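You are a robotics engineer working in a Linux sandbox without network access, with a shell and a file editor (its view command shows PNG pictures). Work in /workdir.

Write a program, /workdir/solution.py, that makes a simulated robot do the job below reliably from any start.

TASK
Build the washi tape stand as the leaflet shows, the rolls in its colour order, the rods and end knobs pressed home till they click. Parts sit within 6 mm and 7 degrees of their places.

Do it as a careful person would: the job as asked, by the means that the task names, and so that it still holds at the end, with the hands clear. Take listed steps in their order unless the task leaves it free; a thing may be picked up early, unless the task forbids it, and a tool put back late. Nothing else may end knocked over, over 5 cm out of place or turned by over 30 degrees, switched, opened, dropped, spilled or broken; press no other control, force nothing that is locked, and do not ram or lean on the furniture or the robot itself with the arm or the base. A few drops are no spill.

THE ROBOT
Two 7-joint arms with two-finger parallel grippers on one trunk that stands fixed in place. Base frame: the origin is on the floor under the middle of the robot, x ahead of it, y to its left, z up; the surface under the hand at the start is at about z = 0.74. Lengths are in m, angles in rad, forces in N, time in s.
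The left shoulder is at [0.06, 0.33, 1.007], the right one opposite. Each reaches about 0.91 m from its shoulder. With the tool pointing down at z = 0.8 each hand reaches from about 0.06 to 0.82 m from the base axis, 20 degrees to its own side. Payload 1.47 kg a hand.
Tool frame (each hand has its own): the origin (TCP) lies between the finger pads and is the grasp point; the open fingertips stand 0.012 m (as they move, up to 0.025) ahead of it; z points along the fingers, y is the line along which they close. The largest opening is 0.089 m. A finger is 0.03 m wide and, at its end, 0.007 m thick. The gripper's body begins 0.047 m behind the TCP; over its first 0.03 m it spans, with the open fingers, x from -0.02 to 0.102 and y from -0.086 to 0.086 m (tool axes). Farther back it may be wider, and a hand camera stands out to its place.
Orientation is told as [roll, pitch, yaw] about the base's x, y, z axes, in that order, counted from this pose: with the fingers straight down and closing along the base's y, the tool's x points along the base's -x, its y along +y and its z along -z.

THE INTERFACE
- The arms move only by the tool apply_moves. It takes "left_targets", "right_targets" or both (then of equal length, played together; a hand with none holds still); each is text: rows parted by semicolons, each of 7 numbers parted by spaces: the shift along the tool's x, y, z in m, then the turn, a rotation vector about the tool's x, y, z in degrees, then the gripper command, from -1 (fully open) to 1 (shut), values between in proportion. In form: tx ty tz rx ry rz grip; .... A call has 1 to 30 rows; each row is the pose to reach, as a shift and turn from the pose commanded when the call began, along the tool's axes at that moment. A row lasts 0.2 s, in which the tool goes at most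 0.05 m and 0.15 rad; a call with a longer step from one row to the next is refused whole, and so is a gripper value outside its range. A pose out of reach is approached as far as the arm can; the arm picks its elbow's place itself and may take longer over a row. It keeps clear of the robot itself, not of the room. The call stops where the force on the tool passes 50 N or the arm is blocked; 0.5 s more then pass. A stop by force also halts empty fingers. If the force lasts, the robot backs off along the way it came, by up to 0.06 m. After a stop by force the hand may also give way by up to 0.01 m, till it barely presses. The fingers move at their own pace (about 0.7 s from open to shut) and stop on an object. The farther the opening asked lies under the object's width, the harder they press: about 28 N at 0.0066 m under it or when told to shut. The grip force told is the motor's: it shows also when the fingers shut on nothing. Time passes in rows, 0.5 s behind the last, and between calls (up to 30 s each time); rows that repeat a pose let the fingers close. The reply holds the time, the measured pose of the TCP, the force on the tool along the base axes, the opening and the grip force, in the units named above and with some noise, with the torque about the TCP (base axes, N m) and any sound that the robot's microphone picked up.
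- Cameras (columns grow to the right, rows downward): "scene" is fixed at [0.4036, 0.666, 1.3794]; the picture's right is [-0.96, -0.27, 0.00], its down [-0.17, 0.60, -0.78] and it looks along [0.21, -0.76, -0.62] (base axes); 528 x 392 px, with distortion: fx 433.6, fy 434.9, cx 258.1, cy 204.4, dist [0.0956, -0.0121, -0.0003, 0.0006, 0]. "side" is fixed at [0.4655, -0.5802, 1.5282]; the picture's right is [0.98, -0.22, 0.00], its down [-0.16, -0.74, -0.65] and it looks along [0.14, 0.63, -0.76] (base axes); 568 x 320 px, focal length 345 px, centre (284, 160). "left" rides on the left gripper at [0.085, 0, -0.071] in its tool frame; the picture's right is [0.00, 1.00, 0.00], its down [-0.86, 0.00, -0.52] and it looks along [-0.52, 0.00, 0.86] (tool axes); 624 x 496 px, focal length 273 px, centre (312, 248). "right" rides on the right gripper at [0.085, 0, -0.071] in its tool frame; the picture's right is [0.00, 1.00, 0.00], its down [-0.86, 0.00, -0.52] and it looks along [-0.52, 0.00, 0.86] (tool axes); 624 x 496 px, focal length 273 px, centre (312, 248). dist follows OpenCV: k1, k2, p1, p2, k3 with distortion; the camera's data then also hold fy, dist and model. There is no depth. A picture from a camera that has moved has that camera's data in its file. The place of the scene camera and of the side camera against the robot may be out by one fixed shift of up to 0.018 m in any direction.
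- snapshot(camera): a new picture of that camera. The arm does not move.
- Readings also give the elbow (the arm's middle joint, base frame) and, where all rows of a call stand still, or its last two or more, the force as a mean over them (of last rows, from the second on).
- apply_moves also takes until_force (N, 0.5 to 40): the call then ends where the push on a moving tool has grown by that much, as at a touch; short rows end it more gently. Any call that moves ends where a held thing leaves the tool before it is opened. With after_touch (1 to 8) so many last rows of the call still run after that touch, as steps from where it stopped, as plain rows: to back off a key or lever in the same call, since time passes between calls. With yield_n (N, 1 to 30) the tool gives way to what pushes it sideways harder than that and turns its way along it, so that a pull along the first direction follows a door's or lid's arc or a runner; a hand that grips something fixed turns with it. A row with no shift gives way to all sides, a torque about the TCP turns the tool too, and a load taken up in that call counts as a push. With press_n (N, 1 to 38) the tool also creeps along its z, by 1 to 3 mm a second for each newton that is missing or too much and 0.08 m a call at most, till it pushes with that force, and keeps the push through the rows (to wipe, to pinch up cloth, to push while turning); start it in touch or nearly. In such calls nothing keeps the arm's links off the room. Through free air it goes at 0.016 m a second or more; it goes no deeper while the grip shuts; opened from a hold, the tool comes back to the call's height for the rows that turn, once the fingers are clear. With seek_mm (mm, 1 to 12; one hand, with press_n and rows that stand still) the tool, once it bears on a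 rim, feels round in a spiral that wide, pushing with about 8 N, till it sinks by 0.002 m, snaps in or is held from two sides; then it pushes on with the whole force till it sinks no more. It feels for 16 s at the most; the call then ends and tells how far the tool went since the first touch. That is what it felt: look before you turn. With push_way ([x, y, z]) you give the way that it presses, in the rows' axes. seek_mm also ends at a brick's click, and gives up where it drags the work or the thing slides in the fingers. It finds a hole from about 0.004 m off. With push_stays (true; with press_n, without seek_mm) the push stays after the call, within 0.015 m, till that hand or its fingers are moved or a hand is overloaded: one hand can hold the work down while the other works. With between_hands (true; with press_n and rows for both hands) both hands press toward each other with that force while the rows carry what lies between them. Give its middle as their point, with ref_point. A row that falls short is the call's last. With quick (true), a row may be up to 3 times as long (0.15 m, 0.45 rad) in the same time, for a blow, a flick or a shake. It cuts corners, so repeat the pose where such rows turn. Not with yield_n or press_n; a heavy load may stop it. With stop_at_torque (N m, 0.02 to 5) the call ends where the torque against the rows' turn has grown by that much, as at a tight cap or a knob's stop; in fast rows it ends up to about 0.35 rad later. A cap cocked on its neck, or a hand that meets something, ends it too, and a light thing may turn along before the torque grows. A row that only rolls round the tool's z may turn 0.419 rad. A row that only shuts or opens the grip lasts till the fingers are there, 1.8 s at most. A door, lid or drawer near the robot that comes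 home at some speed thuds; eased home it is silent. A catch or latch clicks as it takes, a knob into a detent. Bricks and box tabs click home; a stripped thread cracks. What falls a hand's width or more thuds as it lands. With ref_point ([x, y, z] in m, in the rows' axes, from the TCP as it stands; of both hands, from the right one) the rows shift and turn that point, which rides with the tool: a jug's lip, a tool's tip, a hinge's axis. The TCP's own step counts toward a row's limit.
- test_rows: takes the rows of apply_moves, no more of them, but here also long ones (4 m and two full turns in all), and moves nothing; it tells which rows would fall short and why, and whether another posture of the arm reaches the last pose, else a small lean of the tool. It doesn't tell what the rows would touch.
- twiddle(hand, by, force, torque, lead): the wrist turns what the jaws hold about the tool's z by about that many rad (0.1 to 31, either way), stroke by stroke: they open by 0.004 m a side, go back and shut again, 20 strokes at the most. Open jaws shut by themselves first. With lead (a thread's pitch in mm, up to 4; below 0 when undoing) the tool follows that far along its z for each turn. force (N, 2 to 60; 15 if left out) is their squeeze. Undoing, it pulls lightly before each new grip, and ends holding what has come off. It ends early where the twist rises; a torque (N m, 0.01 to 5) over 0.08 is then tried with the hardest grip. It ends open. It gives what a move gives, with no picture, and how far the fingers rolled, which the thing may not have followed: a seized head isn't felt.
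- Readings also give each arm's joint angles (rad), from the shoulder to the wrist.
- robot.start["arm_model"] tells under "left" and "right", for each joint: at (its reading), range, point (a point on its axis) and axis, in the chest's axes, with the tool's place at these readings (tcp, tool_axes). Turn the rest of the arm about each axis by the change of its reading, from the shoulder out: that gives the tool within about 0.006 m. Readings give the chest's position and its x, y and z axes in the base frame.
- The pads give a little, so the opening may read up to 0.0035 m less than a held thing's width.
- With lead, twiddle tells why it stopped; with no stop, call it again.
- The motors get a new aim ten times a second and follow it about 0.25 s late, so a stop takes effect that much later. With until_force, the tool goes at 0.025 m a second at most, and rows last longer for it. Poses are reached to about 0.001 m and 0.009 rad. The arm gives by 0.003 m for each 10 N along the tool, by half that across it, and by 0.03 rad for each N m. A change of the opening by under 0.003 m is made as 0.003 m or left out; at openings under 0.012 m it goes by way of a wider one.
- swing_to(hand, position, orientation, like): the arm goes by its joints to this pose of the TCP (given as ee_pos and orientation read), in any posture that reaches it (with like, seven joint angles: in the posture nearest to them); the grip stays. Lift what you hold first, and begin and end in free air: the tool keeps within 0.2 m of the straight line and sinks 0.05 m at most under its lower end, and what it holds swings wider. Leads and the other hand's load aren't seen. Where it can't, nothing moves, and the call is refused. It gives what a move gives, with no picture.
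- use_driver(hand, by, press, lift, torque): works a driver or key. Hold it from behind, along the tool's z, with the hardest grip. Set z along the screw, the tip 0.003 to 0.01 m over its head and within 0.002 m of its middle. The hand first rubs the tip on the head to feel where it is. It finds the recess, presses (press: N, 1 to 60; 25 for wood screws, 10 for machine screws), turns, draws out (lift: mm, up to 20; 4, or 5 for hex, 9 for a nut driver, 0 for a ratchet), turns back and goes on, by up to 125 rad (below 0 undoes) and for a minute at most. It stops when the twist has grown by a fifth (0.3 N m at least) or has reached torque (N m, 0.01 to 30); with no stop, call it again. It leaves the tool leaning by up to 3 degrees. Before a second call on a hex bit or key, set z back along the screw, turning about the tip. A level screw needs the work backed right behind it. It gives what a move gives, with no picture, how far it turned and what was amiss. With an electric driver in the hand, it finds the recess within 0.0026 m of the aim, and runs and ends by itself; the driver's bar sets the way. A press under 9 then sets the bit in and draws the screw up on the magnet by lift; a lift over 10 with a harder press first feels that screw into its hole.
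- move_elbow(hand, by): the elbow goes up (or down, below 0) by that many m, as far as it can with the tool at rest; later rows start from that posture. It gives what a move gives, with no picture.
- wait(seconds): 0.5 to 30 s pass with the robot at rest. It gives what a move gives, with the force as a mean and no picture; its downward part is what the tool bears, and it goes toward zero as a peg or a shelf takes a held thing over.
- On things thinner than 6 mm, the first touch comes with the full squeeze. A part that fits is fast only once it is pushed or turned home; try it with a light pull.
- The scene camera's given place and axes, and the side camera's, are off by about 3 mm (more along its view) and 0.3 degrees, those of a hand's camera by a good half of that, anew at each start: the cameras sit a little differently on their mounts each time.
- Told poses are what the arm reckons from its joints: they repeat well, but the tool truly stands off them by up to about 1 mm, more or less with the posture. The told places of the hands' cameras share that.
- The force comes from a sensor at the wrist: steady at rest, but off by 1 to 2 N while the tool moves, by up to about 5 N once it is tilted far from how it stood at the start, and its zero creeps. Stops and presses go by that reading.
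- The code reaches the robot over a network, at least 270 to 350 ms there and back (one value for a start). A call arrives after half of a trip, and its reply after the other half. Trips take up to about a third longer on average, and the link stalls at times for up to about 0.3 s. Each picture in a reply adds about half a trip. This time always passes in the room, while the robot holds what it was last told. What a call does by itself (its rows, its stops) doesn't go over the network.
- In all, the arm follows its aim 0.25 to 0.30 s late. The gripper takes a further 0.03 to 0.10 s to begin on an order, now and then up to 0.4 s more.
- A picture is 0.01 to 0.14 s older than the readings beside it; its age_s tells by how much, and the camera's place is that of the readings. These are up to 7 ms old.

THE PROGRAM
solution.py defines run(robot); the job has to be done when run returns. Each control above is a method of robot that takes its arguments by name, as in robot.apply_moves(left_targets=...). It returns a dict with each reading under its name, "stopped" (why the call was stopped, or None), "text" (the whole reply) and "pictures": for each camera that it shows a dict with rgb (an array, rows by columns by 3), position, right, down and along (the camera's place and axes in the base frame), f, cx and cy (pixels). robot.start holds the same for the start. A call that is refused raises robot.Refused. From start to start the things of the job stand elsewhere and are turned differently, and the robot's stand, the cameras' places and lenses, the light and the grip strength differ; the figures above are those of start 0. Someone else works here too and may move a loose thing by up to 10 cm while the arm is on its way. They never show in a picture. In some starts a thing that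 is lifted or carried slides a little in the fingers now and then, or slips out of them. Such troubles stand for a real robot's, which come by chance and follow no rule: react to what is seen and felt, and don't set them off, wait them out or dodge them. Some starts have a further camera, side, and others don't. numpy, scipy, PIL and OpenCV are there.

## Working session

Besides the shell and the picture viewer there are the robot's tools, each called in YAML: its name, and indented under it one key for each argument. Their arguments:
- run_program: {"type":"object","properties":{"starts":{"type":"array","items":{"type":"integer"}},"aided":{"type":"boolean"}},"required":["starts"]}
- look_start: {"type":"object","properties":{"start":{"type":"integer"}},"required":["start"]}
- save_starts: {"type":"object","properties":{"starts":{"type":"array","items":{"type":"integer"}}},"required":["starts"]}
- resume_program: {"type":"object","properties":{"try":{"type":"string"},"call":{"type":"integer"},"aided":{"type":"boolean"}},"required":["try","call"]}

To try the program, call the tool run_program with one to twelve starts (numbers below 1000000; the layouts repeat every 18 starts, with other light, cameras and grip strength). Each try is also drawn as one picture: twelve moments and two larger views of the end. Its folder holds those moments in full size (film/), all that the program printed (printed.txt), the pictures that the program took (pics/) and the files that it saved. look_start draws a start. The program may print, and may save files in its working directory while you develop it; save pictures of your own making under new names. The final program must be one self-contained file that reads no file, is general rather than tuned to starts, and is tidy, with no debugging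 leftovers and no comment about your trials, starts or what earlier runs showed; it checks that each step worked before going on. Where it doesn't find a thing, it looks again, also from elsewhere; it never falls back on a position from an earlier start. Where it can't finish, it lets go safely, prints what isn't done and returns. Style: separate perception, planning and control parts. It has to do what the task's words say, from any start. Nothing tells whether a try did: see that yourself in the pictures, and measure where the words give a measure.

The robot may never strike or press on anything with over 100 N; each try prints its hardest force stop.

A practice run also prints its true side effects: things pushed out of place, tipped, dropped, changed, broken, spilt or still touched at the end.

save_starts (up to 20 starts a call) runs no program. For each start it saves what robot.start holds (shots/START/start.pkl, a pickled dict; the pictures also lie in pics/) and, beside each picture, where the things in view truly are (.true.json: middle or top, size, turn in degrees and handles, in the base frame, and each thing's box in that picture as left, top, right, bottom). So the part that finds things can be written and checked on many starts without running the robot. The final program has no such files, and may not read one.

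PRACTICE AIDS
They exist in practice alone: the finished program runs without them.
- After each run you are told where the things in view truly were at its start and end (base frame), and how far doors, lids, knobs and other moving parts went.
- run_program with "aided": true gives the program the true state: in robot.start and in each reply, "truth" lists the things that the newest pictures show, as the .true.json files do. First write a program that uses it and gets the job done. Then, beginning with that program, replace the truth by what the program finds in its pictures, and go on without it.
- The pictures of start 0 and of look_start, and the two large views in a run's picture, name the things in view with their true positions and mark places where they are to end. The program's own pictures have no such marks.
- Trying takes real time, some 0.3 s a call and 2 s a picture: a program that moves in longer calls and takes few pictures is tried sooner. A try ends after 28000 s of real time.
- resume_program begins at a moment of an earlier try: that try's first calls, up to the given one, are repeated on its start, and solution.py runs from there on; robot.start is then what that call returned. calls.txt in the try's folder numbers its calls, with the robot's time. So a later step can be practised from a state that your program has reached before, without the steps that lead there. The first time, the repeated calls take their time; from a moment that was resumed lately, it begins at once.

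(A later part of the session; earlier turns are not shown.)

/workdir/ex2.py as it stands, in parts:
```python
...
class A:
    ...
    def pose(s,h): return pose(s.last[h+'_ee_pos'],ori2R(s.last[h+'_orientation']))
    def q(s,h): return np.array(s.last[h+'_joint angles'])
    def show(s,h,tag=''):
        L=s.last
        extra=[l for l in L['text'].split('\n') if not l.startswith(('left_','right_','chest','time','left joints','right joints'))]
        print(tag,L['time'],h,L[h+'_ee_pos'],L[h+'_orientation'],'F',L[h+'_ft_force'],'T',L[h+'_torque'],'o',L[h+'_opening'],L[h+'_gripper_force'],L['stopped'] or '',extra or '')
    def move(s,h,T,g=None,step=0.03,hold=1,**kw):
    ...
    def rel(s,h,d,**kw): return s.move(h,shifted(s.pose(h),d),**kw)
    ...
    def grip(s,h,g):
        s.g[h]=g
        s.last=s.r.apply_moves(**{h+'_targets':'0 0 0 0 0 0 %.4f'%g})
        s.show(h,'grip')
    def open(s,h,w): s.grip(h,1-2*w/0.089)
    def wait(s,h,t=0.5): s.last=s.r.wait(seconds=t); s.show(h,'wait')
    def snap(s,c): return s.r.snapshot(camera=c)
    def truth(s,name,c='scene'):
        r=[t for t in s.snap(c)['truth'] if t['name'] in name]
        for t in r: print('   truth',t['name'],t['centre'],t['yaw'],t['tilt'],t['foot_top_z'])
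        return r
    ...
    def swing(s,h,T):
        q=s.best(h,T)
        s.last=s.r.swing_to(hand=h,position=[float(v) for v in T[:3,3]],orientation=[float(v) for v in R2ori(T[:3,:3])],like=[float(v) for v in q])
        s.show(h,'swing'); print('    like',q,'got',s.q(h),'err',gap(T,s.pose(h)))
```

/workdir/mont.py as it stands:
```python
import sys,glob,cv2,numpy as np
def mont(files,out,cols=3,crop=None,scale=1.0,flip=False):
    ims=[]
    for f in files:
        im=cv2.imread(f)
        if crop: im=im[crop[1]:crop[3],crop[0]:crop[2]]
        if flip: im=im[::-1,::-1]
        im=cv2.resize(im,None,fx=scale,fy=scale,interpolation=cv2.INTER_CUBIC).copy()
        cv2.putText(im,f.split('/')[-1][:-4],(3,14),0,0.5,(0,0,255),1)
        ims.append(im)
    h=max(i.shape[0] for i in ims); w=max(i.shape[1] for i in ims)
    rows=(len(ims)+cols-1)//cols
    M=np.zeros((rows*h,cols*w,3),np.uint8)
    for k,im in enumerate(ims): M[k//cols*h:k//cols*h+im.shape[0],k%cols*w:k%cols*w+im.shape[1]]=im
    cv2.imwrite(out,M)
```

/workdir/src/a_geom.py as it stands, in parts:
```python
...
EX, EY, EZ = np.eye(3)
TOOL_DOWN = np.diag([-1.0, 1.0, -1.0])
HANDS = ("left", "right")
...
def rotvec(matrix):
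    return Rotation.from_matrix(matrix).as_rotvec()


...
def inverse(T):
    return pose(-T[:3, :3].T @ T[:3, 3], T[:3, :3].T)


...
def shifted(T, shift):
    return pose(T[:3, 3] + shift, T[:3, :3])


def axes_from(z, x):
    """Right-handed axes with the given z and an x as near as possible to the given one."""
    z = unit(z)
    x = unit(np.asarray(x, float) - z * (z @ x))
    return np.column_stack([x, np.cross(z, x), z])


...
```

View /workdir/v/a.png

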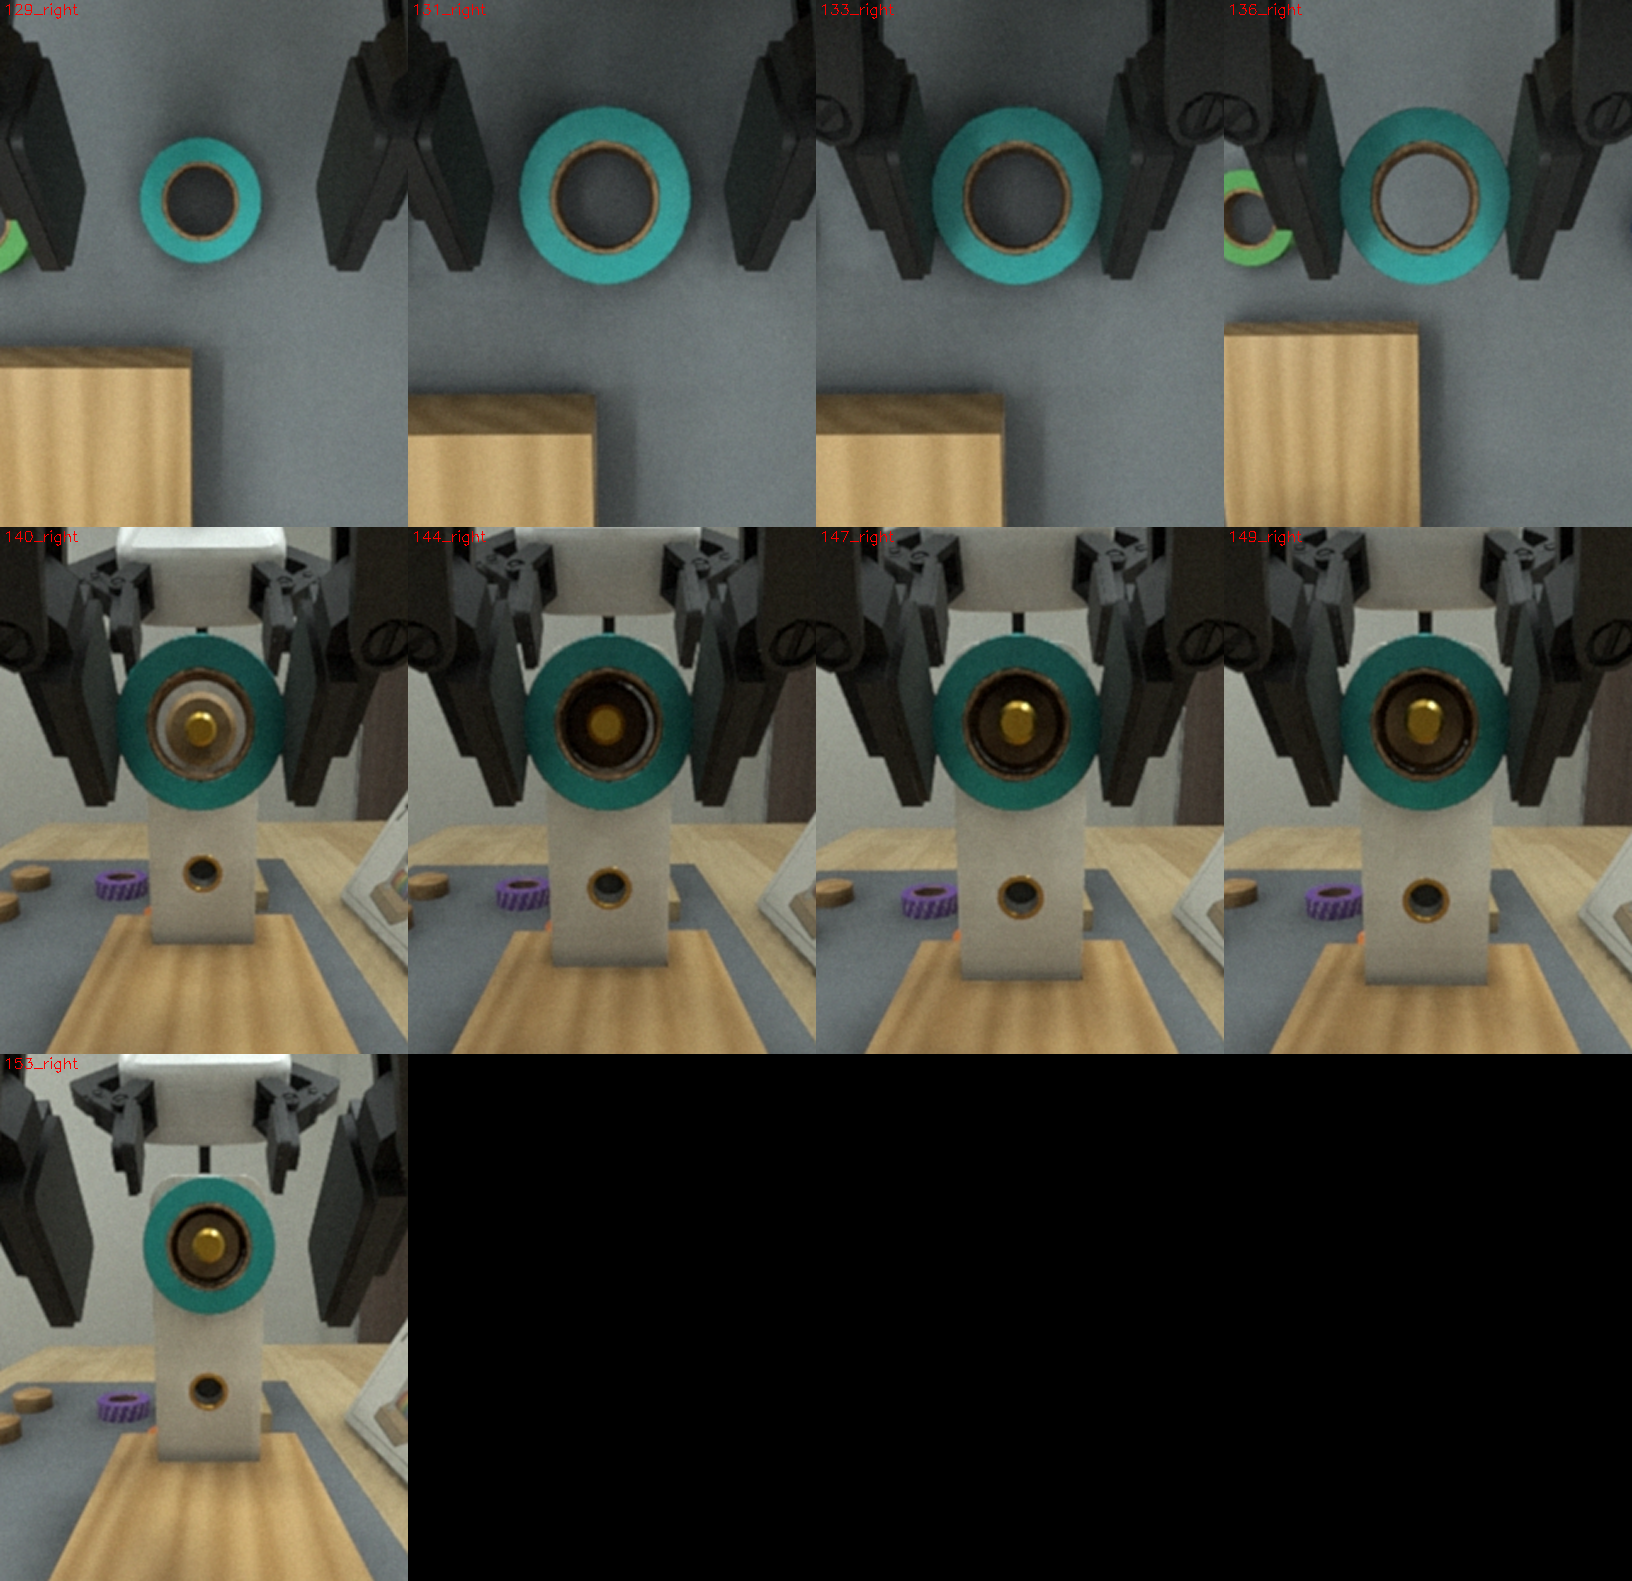

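```bash
cd /workdir; tail -2 runs/016_start10/calls.txt
cat src/a_geom.py src/d_kin.py ex2.py > solution.py; cat >> solution.py <<'EOF'
import warnings; warnings.simplefilter('ignore')
def tip(w): return 0.012+np.sqrt(0.055**2-(w/2-0.00894)**2)-0.04204
def run(robot):
    a=A(robot); a.g={'left':-0.6,'right':-0.3}
    a.last=robot.wait(seconds=0.5)
    s=np.sqrt(.5)
    a.rel('left',[0,0.2,0.1])
    Rp=axes_from([0,s,-s],EZ); Rq=axes_from([0,s,-s],-EZ)
    corner=np.array([-0.015,0,tip(0.034)])
    P=pose(np.array([0.295,0.155,0.7505])-Rp@corner,Rp)
    a.rel('right',[-0.08,-0.05,0.05])
    a.swing('right',shifted(P,[0,-0.1,0.14]))
    a.open('right',0.056)
    a.move('right',shifted(P,[0,0,0.05])); a.snap('right')
    a.move('right',P,step=0.01); a.snap('right')
    a.grip('right',1); a.snap('right')
    a.rel('right',[0,0,0.1]); a.snap('right')
    a.rel('right',[0,-0.2,0.05])
    RL=axes_from([0,-1,-1],-EZ); pl=np.array([0.451,0.057,0.885])
    a.move('left',pose(pl+[0,0.04,0.03],RL),g=-0.6)
    a.snap('left')
    a.move('left',pose(pl,RL),step=0.01)
    a.grip('left',1)
    T=a.truth(['short rod'])[0]; c=np.array(T['centre'])
    Q=pose(c+[0,-0.034-0.008,0]-Rq@corner,Rq)
    a.swing('right',shifted(Q,[0,-0.05,0.03]))
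    a.move('right',shifted(Q,[0,0,0.035])); a.snap('right')
    a.move('right',shifted(Q,[0,-0.02,0.0])); a.snap('right')
    a.move('right',Q); a.truth(['short rod','end knob'],'right')
    def step(r,l):
        dl=a.pose('left')[:3,:3].T@np.array([0,l,0]); dr=a.pose('right')[:3,:3].T@np.array([0,r,0])
        f=lambda d:'; '.join(['%.5f %.5f %.5f 0 0 0 1'%tuple(d)]*3)
        a.last=robot.apply_moves(right_targets=f(dr),left_targets=f(dl)); a.show('right'); print('     L',a.last['left_ee_pos'],a.last['left_ft_force'],a.last['left_torque'])
    for k in range(24):
        touch=a.last['right_ft_force'][1]<-2
        step(0.0015 if touch else 0.002,-0.0015 if touch else 0)
        if np.linalg.norm(a.last['right_ft_force'])>30 or 'heard' in a.last: break
    a.truth(['short rod','end knob','stand base'],'right')
EOF
```

```text
117 188.9 s apply_moves
118 189.2 s snapshot
```

resume_program:
  try: "016_start10"
  call: 118
  aided: true

```text
start 10: the program ran to its end; ended at 258 s after 43 calls; force stops 0; side effects: washi upright is still touched; washi teal is still touched; washi short knob is still touched; picture: runs/017_start10/film.png
truly, at the start (base frame, m): upright middle [0.305, 0.001, 0.757], turned -90.0 degrees; washi roll middle [0.507, -0.335, 0.755], turned -162.0 degrees; washi roll middle [0.432, 0.126, 0.756], turned 145.0 degrees; washi roll middle [0.414, -0.274, 0.756], turned 1.0 degrees; washi roll middle [0.48, -0.135, 0.756], turned 90.0 degrees; washi roll middle [0.27, -0.13, 0.756], turned -98.0 degrees; washi roll middle [0.38, 0.21, 0.756], turned 10.0 degrees; washi roll middle [0.527, -0.217, 0.756], turned -166.0 degrees; washi roll middle [0.396, -0.14, 0.756], turned -30.0 degrees; washi roll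 middle [0.307, -0.329, 0.756], turned 141.0 degrees; long rod middle [0.48, 0.25, 0.809], turned 90.0 degrees; end knob middle [0.295, 0.23, 0.757], turned 90.0 degrees; short rod middle [0.53, 0.076, 0.761], turned 75.0 degrees; end knob middle [0.295, 0.155, 0.757], turned 90.0 degrees; stand base middle [0.45, 0.0, 0.764], turned -90.0 degrees; project board middle [0.39, 0.0, 0.752], turned -90.0 degrees
truly, at the end (base frame, m): upright middle [0.454, 0.046, 0.832], turned 124.0 degrees; washi roll middle [0.508, -0.335, 0.755], turned -162.0 degrees; washi roll middle [0.432, 0.126, 0.756], turned 145.0 degrees; washi roll middle [0.414, -0.274, 0.756], turned 1.0 degrees; washi roll middle [0.48, -0.135, 0.756], turned 90.0 degrees; washi roll middle [0.27, -0.13, 0.756], turned -98.0 degrees; washi roll middle [0.38, 0.21, 0.756], turned 10.0 degrees; washi roll middle [0.527, -0.217, 0.756], turned -166.0 degrees; washi roll middle [0.456, 0.0, 0.88], turned -178.0 degrees; washi roll middle [0.307, -0.329, 0.756], turned 141.0 degrees; long rod middle [0.48, 0.25, 0.809], turned 90.0 degrees; end knob middle [0.295, 0.23, 0.757], turned 90.0 degrees; short rod middle [0.455, 0.015, 0.881], turned -1.0 degrees; end knob middle [0.455, -0.019, 0.88], turned 97.0 degrees; stand base middle [0.454, -0.001, 0.764], turned -90.0 degrees; project board middle [0.39, 0.0, 0.752], turned -90.0 degrees
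4526, -0.0437, 0.8883] [0.003, -0.786, 1.569] F [-1.1, -4.1, 0.5] T [0.04, 0.04, 0.08] o 0.034 27.6  
     L [0.4516, 0.0579, 0.8855] [0.5, 2.5, 0.5] [-0.21, 0.05, 0.02]
 242.6 right [0.4527, -0.0438, 0.8881] [0.004, -0.787, 1.569] F [-1.7, -6.3, 2.1] T [0.08, 0.05, 0.13] o 0.034 28.4  
     L [0.4519, 0.0577, 0.8855] [0.1, 4.3, 0.4] [-0.17, 0.1, 0.04]
 244.1 right [0.4527, -0.0437, 0.8882] [0.005, -0.784, 1.567] F [-2.2, -8.2, 1.0] T [0.02, 0.04, 0.14] o 0.034 27.7  
     L [0.4521, 0.0575, 0.8856] [-0.3, 7.9, 0.7] [-0.08, 0.17, -0.01]
 245.6 right [0.4522, -0.039, 0.888] [0.003, -0.785, 1.567] F [-0.5, -4.0, 0.1] T [-0.03, 0.02, 0.02] o 0.034 27.5  
     L [0.452, 0.0552, 0.8854] [-0.3, 6.5, 0.8] [0.15, 0.11, -0.05]
 247.1 right [0.4524, -0.0389, 0.8879] [0.005, -0.784, 1.566] F [-0.7, -6.3, 0.5] T [-0.03, 0.04, 0.05] o 0.034 27.7  
     L [0.452, 0.0553, 0.8854] [-0.5, 8.0, 0.7] [0.12, 0.11, -0.08]
 248.6 right [0.4527, -0.039, 0.8878] [0.005, -0.784, 1.566] F [-1.5, -9.2, 1.0] T [-0.02, 0.05, 0.09] o 0.034 27.5  
     L [0.4523, 0.0551, 0.8853] [-0.7, 11.4, 1.4] [0.14, 0.16, -0.15]
 250.1 right [0.4532, -0.0391, 0.8876] [0.005, -0.782, 1.564] F [-1.7, -12.2, 1.8] T [-0.07, 0.06, 0.12] o 0.034 28.3  
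     L [0.4527, 0.0549, 0.8853] [-1.5, 13.9, 1.7] [0.09, 0.22, -0.15]
 251.6 right [0.4534, -0.0388, 0.8876] [0.005, -0.782, 1.562] F [-2.3, -14.2, 2.2] T [-0.09, 0.05, 0.11] o 0.034 27.9  
     L [0.4528, 0.055, 0.8853] [-0.9, 15.3, 1.5] [0.07, 0.22, -0.14]
 253.1 right [0.4536, -0.0377, 0.8876] [0.005, -0.78, 1.562] F [-1.8, -14.8, 1.5] T [-0.08, 0.05, 0.11] o 0.034 27.5  
     L [0.4531, 0.0546, 0.8854] [-2.1, 17.2, 2.5] [0.2, 0.28, -0.13]
 254.6 right [0.4542, -0.037, 0.8875] [0.004, -0.78, 1.56] F [-1.8, -15.8, 2.2] T [-0.1, 0.03, 0.1] o 0.034 27.9  
     L [0.4536, 0.0542, 0.8855] [-2.0, 18.9, 2.7] [0.24, 0.29, -0.13]
 256.1 right [0.4544, -0.0366, 0.8874] [0.005, -0.778, 1.559] F [-1.8, -17.6, 0.9] T [-0.1, 0.03, 0.09] o 0.034 28.1  
     L [0.4538, 0.0538, 0.8855] [-1.3, 21.4, 2.6] [0.24, 0.25, -0.11]
 257.6 right [0.4546, -0.0354, 0.8873] [0.003, -0.778, 1.56] F [-1.8, -19.4, 2.7] T [-0.07, 0.06, 0.18] o 0.034 28.3  ['heard: snap']
     L [0.4545, 0.0531, 0.8855] [-1.7, 23.1, 3.0] [0.31, 0.25, -0.1]
   truth end knob [0.295, 0.23, 0.757] 90.0 0 [0.749, 0.766]
   truth short rod [0.455, 0.015, 0.881] -1.0 91 [0.863, 0.899]
   truth end knob [0.455, -0.019, 0.88] 97.0 91 [0.863, 0.897]
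   truth stand base [0.454, -0.001, 0.764] -90.0 0 [0.749, 0.78]
```

```bash
cd /workdir; cat runs/017_start10/printed.txt | cut -c1-170 | head -40; python -c "
from mont import *
import glob
mont(sorted(glob.glob('runs/017_start10/pics/*t.png')),'v/a.png',4,(192,130,432,440),1.7,True)
"
```

```text
move 193.5 left [0.4506, 0.302, 1.0331] [0.002, -0.785, -1.571] F [-0.1, 0.5, 0.0] T [-0.05, 0.0, 0.0] o 0.0703 0.0  
move 195.4 right [0.3682, -0.1086, 0.9337] [0.004, -0.78, 1.569] F [0.2, 0.1, -0.1] T [-0.01, 0.01, 0.02] o 0.0596 0.1  
swing 199.9 right [0.2948, 0.0486, 0.9182] [0.002, 0.786, -1.569] F [0.1, -0.1, -0.1] T [0.02, 0.01, 0.01] o 0.0596 0.1  
    like [-0.279  -0.5683  1.0842  2.6169  1.6376  0.929  -1.8945] got [-0.241 -0.529  1.058  2.616  1.623  0.888 -1.901] err (np.float64(0.00032896732199275814), np.floa
grip 201.6 right [0.2949, 0.0485, 0.9183] [0.0, 0.786, -1.571] F [0.1, -0.1, 0.0] T [0.01, 0.0, 0.01] o 0.0555 0.2  
move 203.7 right [0.2948, 0.1482, 0.8281] [-0.002, 0.787, -1.571] F [0.1, 0.0, -0.1] T [0.02, 0.01, 0.01] o 0.0555 0.1  
move 206.3 right [0.2959, 0.1481, 0.7785] [-0.002, 0.787, -1.571] F [0.2, 0.0, 0.2] T [-0.02, 0.02, 0.03] o 0.0555 0.1  
grip 208.9 right [0.2959, 0.1482, 0.7785] [-0.002, 0.787, -1.571] F [0.0, 0.1, -0.1] T [-0.01, 0.0, 0.0] o 0.034 28.1  
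move 211.3 right [0.2955, 0.1482, 0.8785] [0.0, 0.786, -1.571] F [0.0, 0.1, -0.4] T [0.01, 0.0, 0.0] o 0.034 27.9  
move 214.3 right [0.2944, -0.0509, 0.9284] [-0.004, 0.78, -1.574] F [0.2, 0.2, 0.1] T [-0.05, 0.02, 0.03] o 0.034 27.4  
move 217.2 left [0.4503, 0.0963, 0.9141] [0.0, -0.785, -1.571] F [-0.1, 0.6, 0.3] T [-0.04, 0.0, 0.0] o 0.0703 0.2  
move 219.8 left [0.4512, 0.0569, 0.8852] [0.002, -0.785, -1.571] F [-0.1, 0.8, 0.4] T [-0.04, 0.0, 0.0] o 0.0703 0.0  
grip 221.9 left [0.451, 0.0572, 0.8853] [0.002, -0.785, -1.571] F [-0.3, 0.8, 0.4] T [-0.04, -0.02, 0.02] o 0.05 27.6  
   truth short rod [0.452, 0.018, 0.881] -1.0 91 [0.863, 0.898]
swing 227.6 right [0.452, -0.1021, 0.9178] [-0.002, -0.785, 1.574] F [0.2, 0.3, 0.0] T [-0.06, 0.03, 0.03] o 0.034 27.9  
    like [-0.1304 -0.0594  0.3643  2.4006  1.0743  0.9258  1.0645] got [-0.271 -0.065  0.501  2.4    1.082  0.935  1.058] err (np.float64(0.00031779295858502224), np.floa
move 229.1 right [0.4518, -0.051, 0.9223] [0.0, -0.787, 1.567] F [0.4, -0.3, -0.1] T [0.03, 0.05, 0.05] o 0.034 27.7  
move 231.2 right [0.4519, -0.0723, 0.8876] [-0.002, -0.786, 1.571] F [0.4, 0.0, 0.0] T [-0.02, 0.04, 0.04] o 0.034 27.5  
move 233.0 right [0.4522, -0.0519, 0.8883] [0.003, -0.786, 1.571] F [0.4, 0.1, -0.2] T [-0.01, 0.04, 0.04] o 0.034 27.5  
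   truth end knob [0.295, 0.23, 0.757] 90.0 0 [0.749, 0.766]
   truth short rod [0.452, 0.018, 0.881] -1.0 91 [0.863, 0.898]
   truth end knob [0.452, -0.031, 0.88] 113.0 90 [0.863, 0.897]
 235.0 right [0.4529, -0.0497, 0.888] [0.003, -0.786, 1.571] F [0.2, 0.1, 0.0] T [-0.04, 0.01, 0.02] o 0.034 28.1  
     L [0.4511, 0.0572, 0.8853] [-0.1, 0.7, 0.5] [-0.01, -0.02, 0.01]
 236.5 right [0.4521, -0.0479, 0.888] [0.003, -0.786, 1.571] F [0.2, -0.1, 0.3] T [-0.03, 0.02, 0.03] o 0.034 27.5  
     L [0.451, 0.0572, 0.8853] [-0.1, 0.6, 0.4] [-0.01, -0.02, 0.0]
 238.0 right [0.4523, -0.0465, 0.8879] [0.003, -0.786, 1.571] F [0.4, -0.1, -0.1] T [0.0, 0.04, 0.04] o 0.034 28.2  
     L [0.4511, 0.0572, 0.8853] [0.0, 0.5, 0.4] [-0.01, -0.01, 0.0]
 239.5 right [0.4527, -0.0446, 0.8882] [0.003, -0.786, 1.571] F [-0.4, -1.1, 0.2] T [0.0, 0.02, 0.04] o 0.034 28.2  
     L [0.4512, 0.0574, 0.8853] [0.3, 1.0, 0.3] [-0.06, 0.01, 0.01]
 241.0 right [0.4526, -0.0437, 0.8883] [0.003, -0.786, 1.569] F [-1.1, -4.1, 0.5] T [0.04, 0.04, 0.08] o 0.034 27.6  
     L [0.4516, 0.0579, 0.8855] [0.5, 2.5, 0.5] [-0.21, 0.05, 0.02]
 242.6 right [0.4527, -0.0438, 0.8881] [0.004, -0.787, 1.569] F [-1.7, -6.3, 2.1] T [0.08, 0.05, 0.13] o 0.034 28.4  
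     L [0.4519, 0.0577, 0.8855] [0.1, 4.3, 0.4] [-0.17, 0.1, 0.04]
 244.1 right [0.4527, -0.0437, 0.8882] [0.005, -0.784, 1.567] F [-2.2, -8.2, 1.0] T [0.02, 0.04, 0.14] o 0.034 27.7  
     L [0.4521, 0.0575, 0.8856] [-0.3, 7.9, 0.7] [-0.08, 0.17, -0.01]
 245.6 right [0.4522, -0.039, 0.888] [0.003, -0.785, 1.567] F [-0.5, -4.0, 0.1] T [-0.03, 0.02, 0.02] o 0.034 27.5  
     L [0.452, 0.0552, 0.8854] [-0.3, 6.5, 0.8] [0.15, 0.11, -0.05]
 247.1 right [0.4524, -0.0389, 0.8879] [0.005, -0.784, 1.566] F [-0.7, -6.3, 0.5] T [-0.03, 0.04, 0.05] o 0.034 27.7  
     L [0.452, 0.0553, 0.8854] [-0.5, 8.0, 0.7] [0.12, 0.11, -0.08]
```

View /workdir/v/a.png

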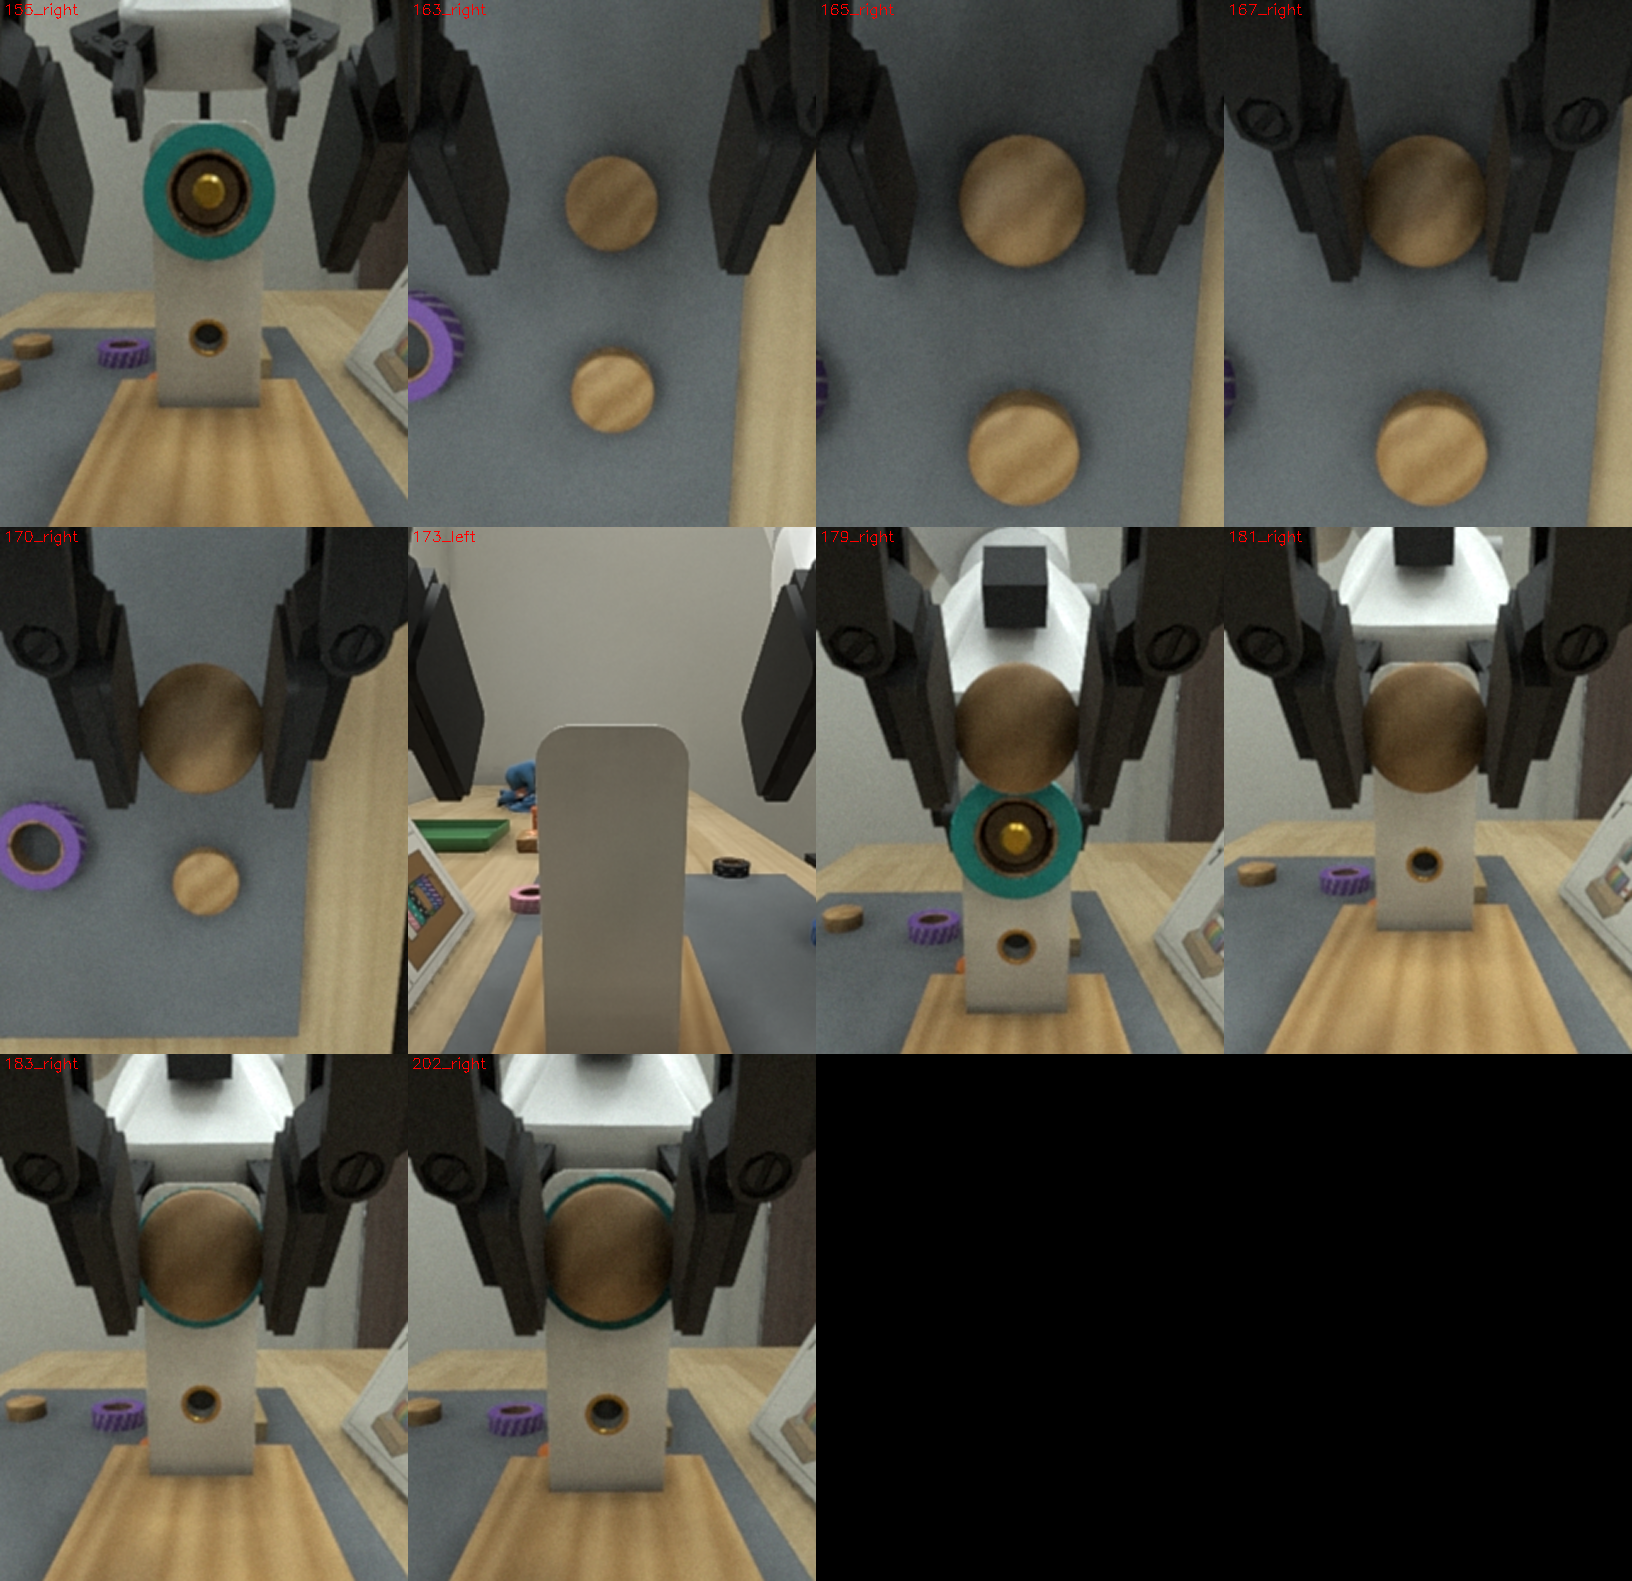

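```bash
cd /workdir; 
cat src/a_geom.py src/d_kin.py ex2.py > solution.py; cat >> solution.py <<'EOF'
import warnings,pickle; warnings.simplefilter('ignore')
def run(robot):
    a=A(robot); log=[]; truth={}
    def both(pl,pr):
        kw={}
        D={h:inverse(a.pose(h))@pose(p,TOOL_DOWN) for h,p in (('left',pl),('right',pr))}
        n=int(max(np.ceil(np.linalg.norm(d[:3,3])/0.04) for d in D.values()))
        for h,d in D.items():
            kw[h+'_targets']='; '.join(' '.join('%.5f'%v for v in [*(d[:3,3]*min(k,n)/n),*np.degrees(rotvec(d[:3,:3])*min(k,n)/n),-1]) for k in range(1,n+2))
        a.last=robot.apply_moves(**kw); a.show('left'); a.show('right'); print(a.q('left'),a.q('right'))
    def shot():
        for h in HANDS:
            s=a.snap(h); log.append((h,a.pose(h),s['pictures'][h]))
            for t in s['truth']: truth[(t['name'],tuple(np.round(t['centre'],2)))]=t
    up=lambda h:[*a.pose(h)[:2,3],1.13]
    both(up('left'),up('right'))
    both([0.32,0.2,1.13],[0.32,-0.15,1.13]); shot()
    both([0.55,0.2,1.13],[0.55,-0.15,1.13]); shot()
    c=[t for t in truth.values() if t['name']=='project board'][0]['centre']
    both([c[0]-0.03,c[1]+0.26,1.0],[c[0]-0.03,c[1]-0.05,1.0]); shot()
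    both([c[0]-0.03,c[1]+0.09,1.0],[c[0]-0.03,c[1]-0.28,1.0]); shot()
    pickle.dump((log,list(truth.values())),open('survey.pkl','wb'))
    a.grip('right',1); a.grip('left',1)
EOF
```

```text
(no output)
```

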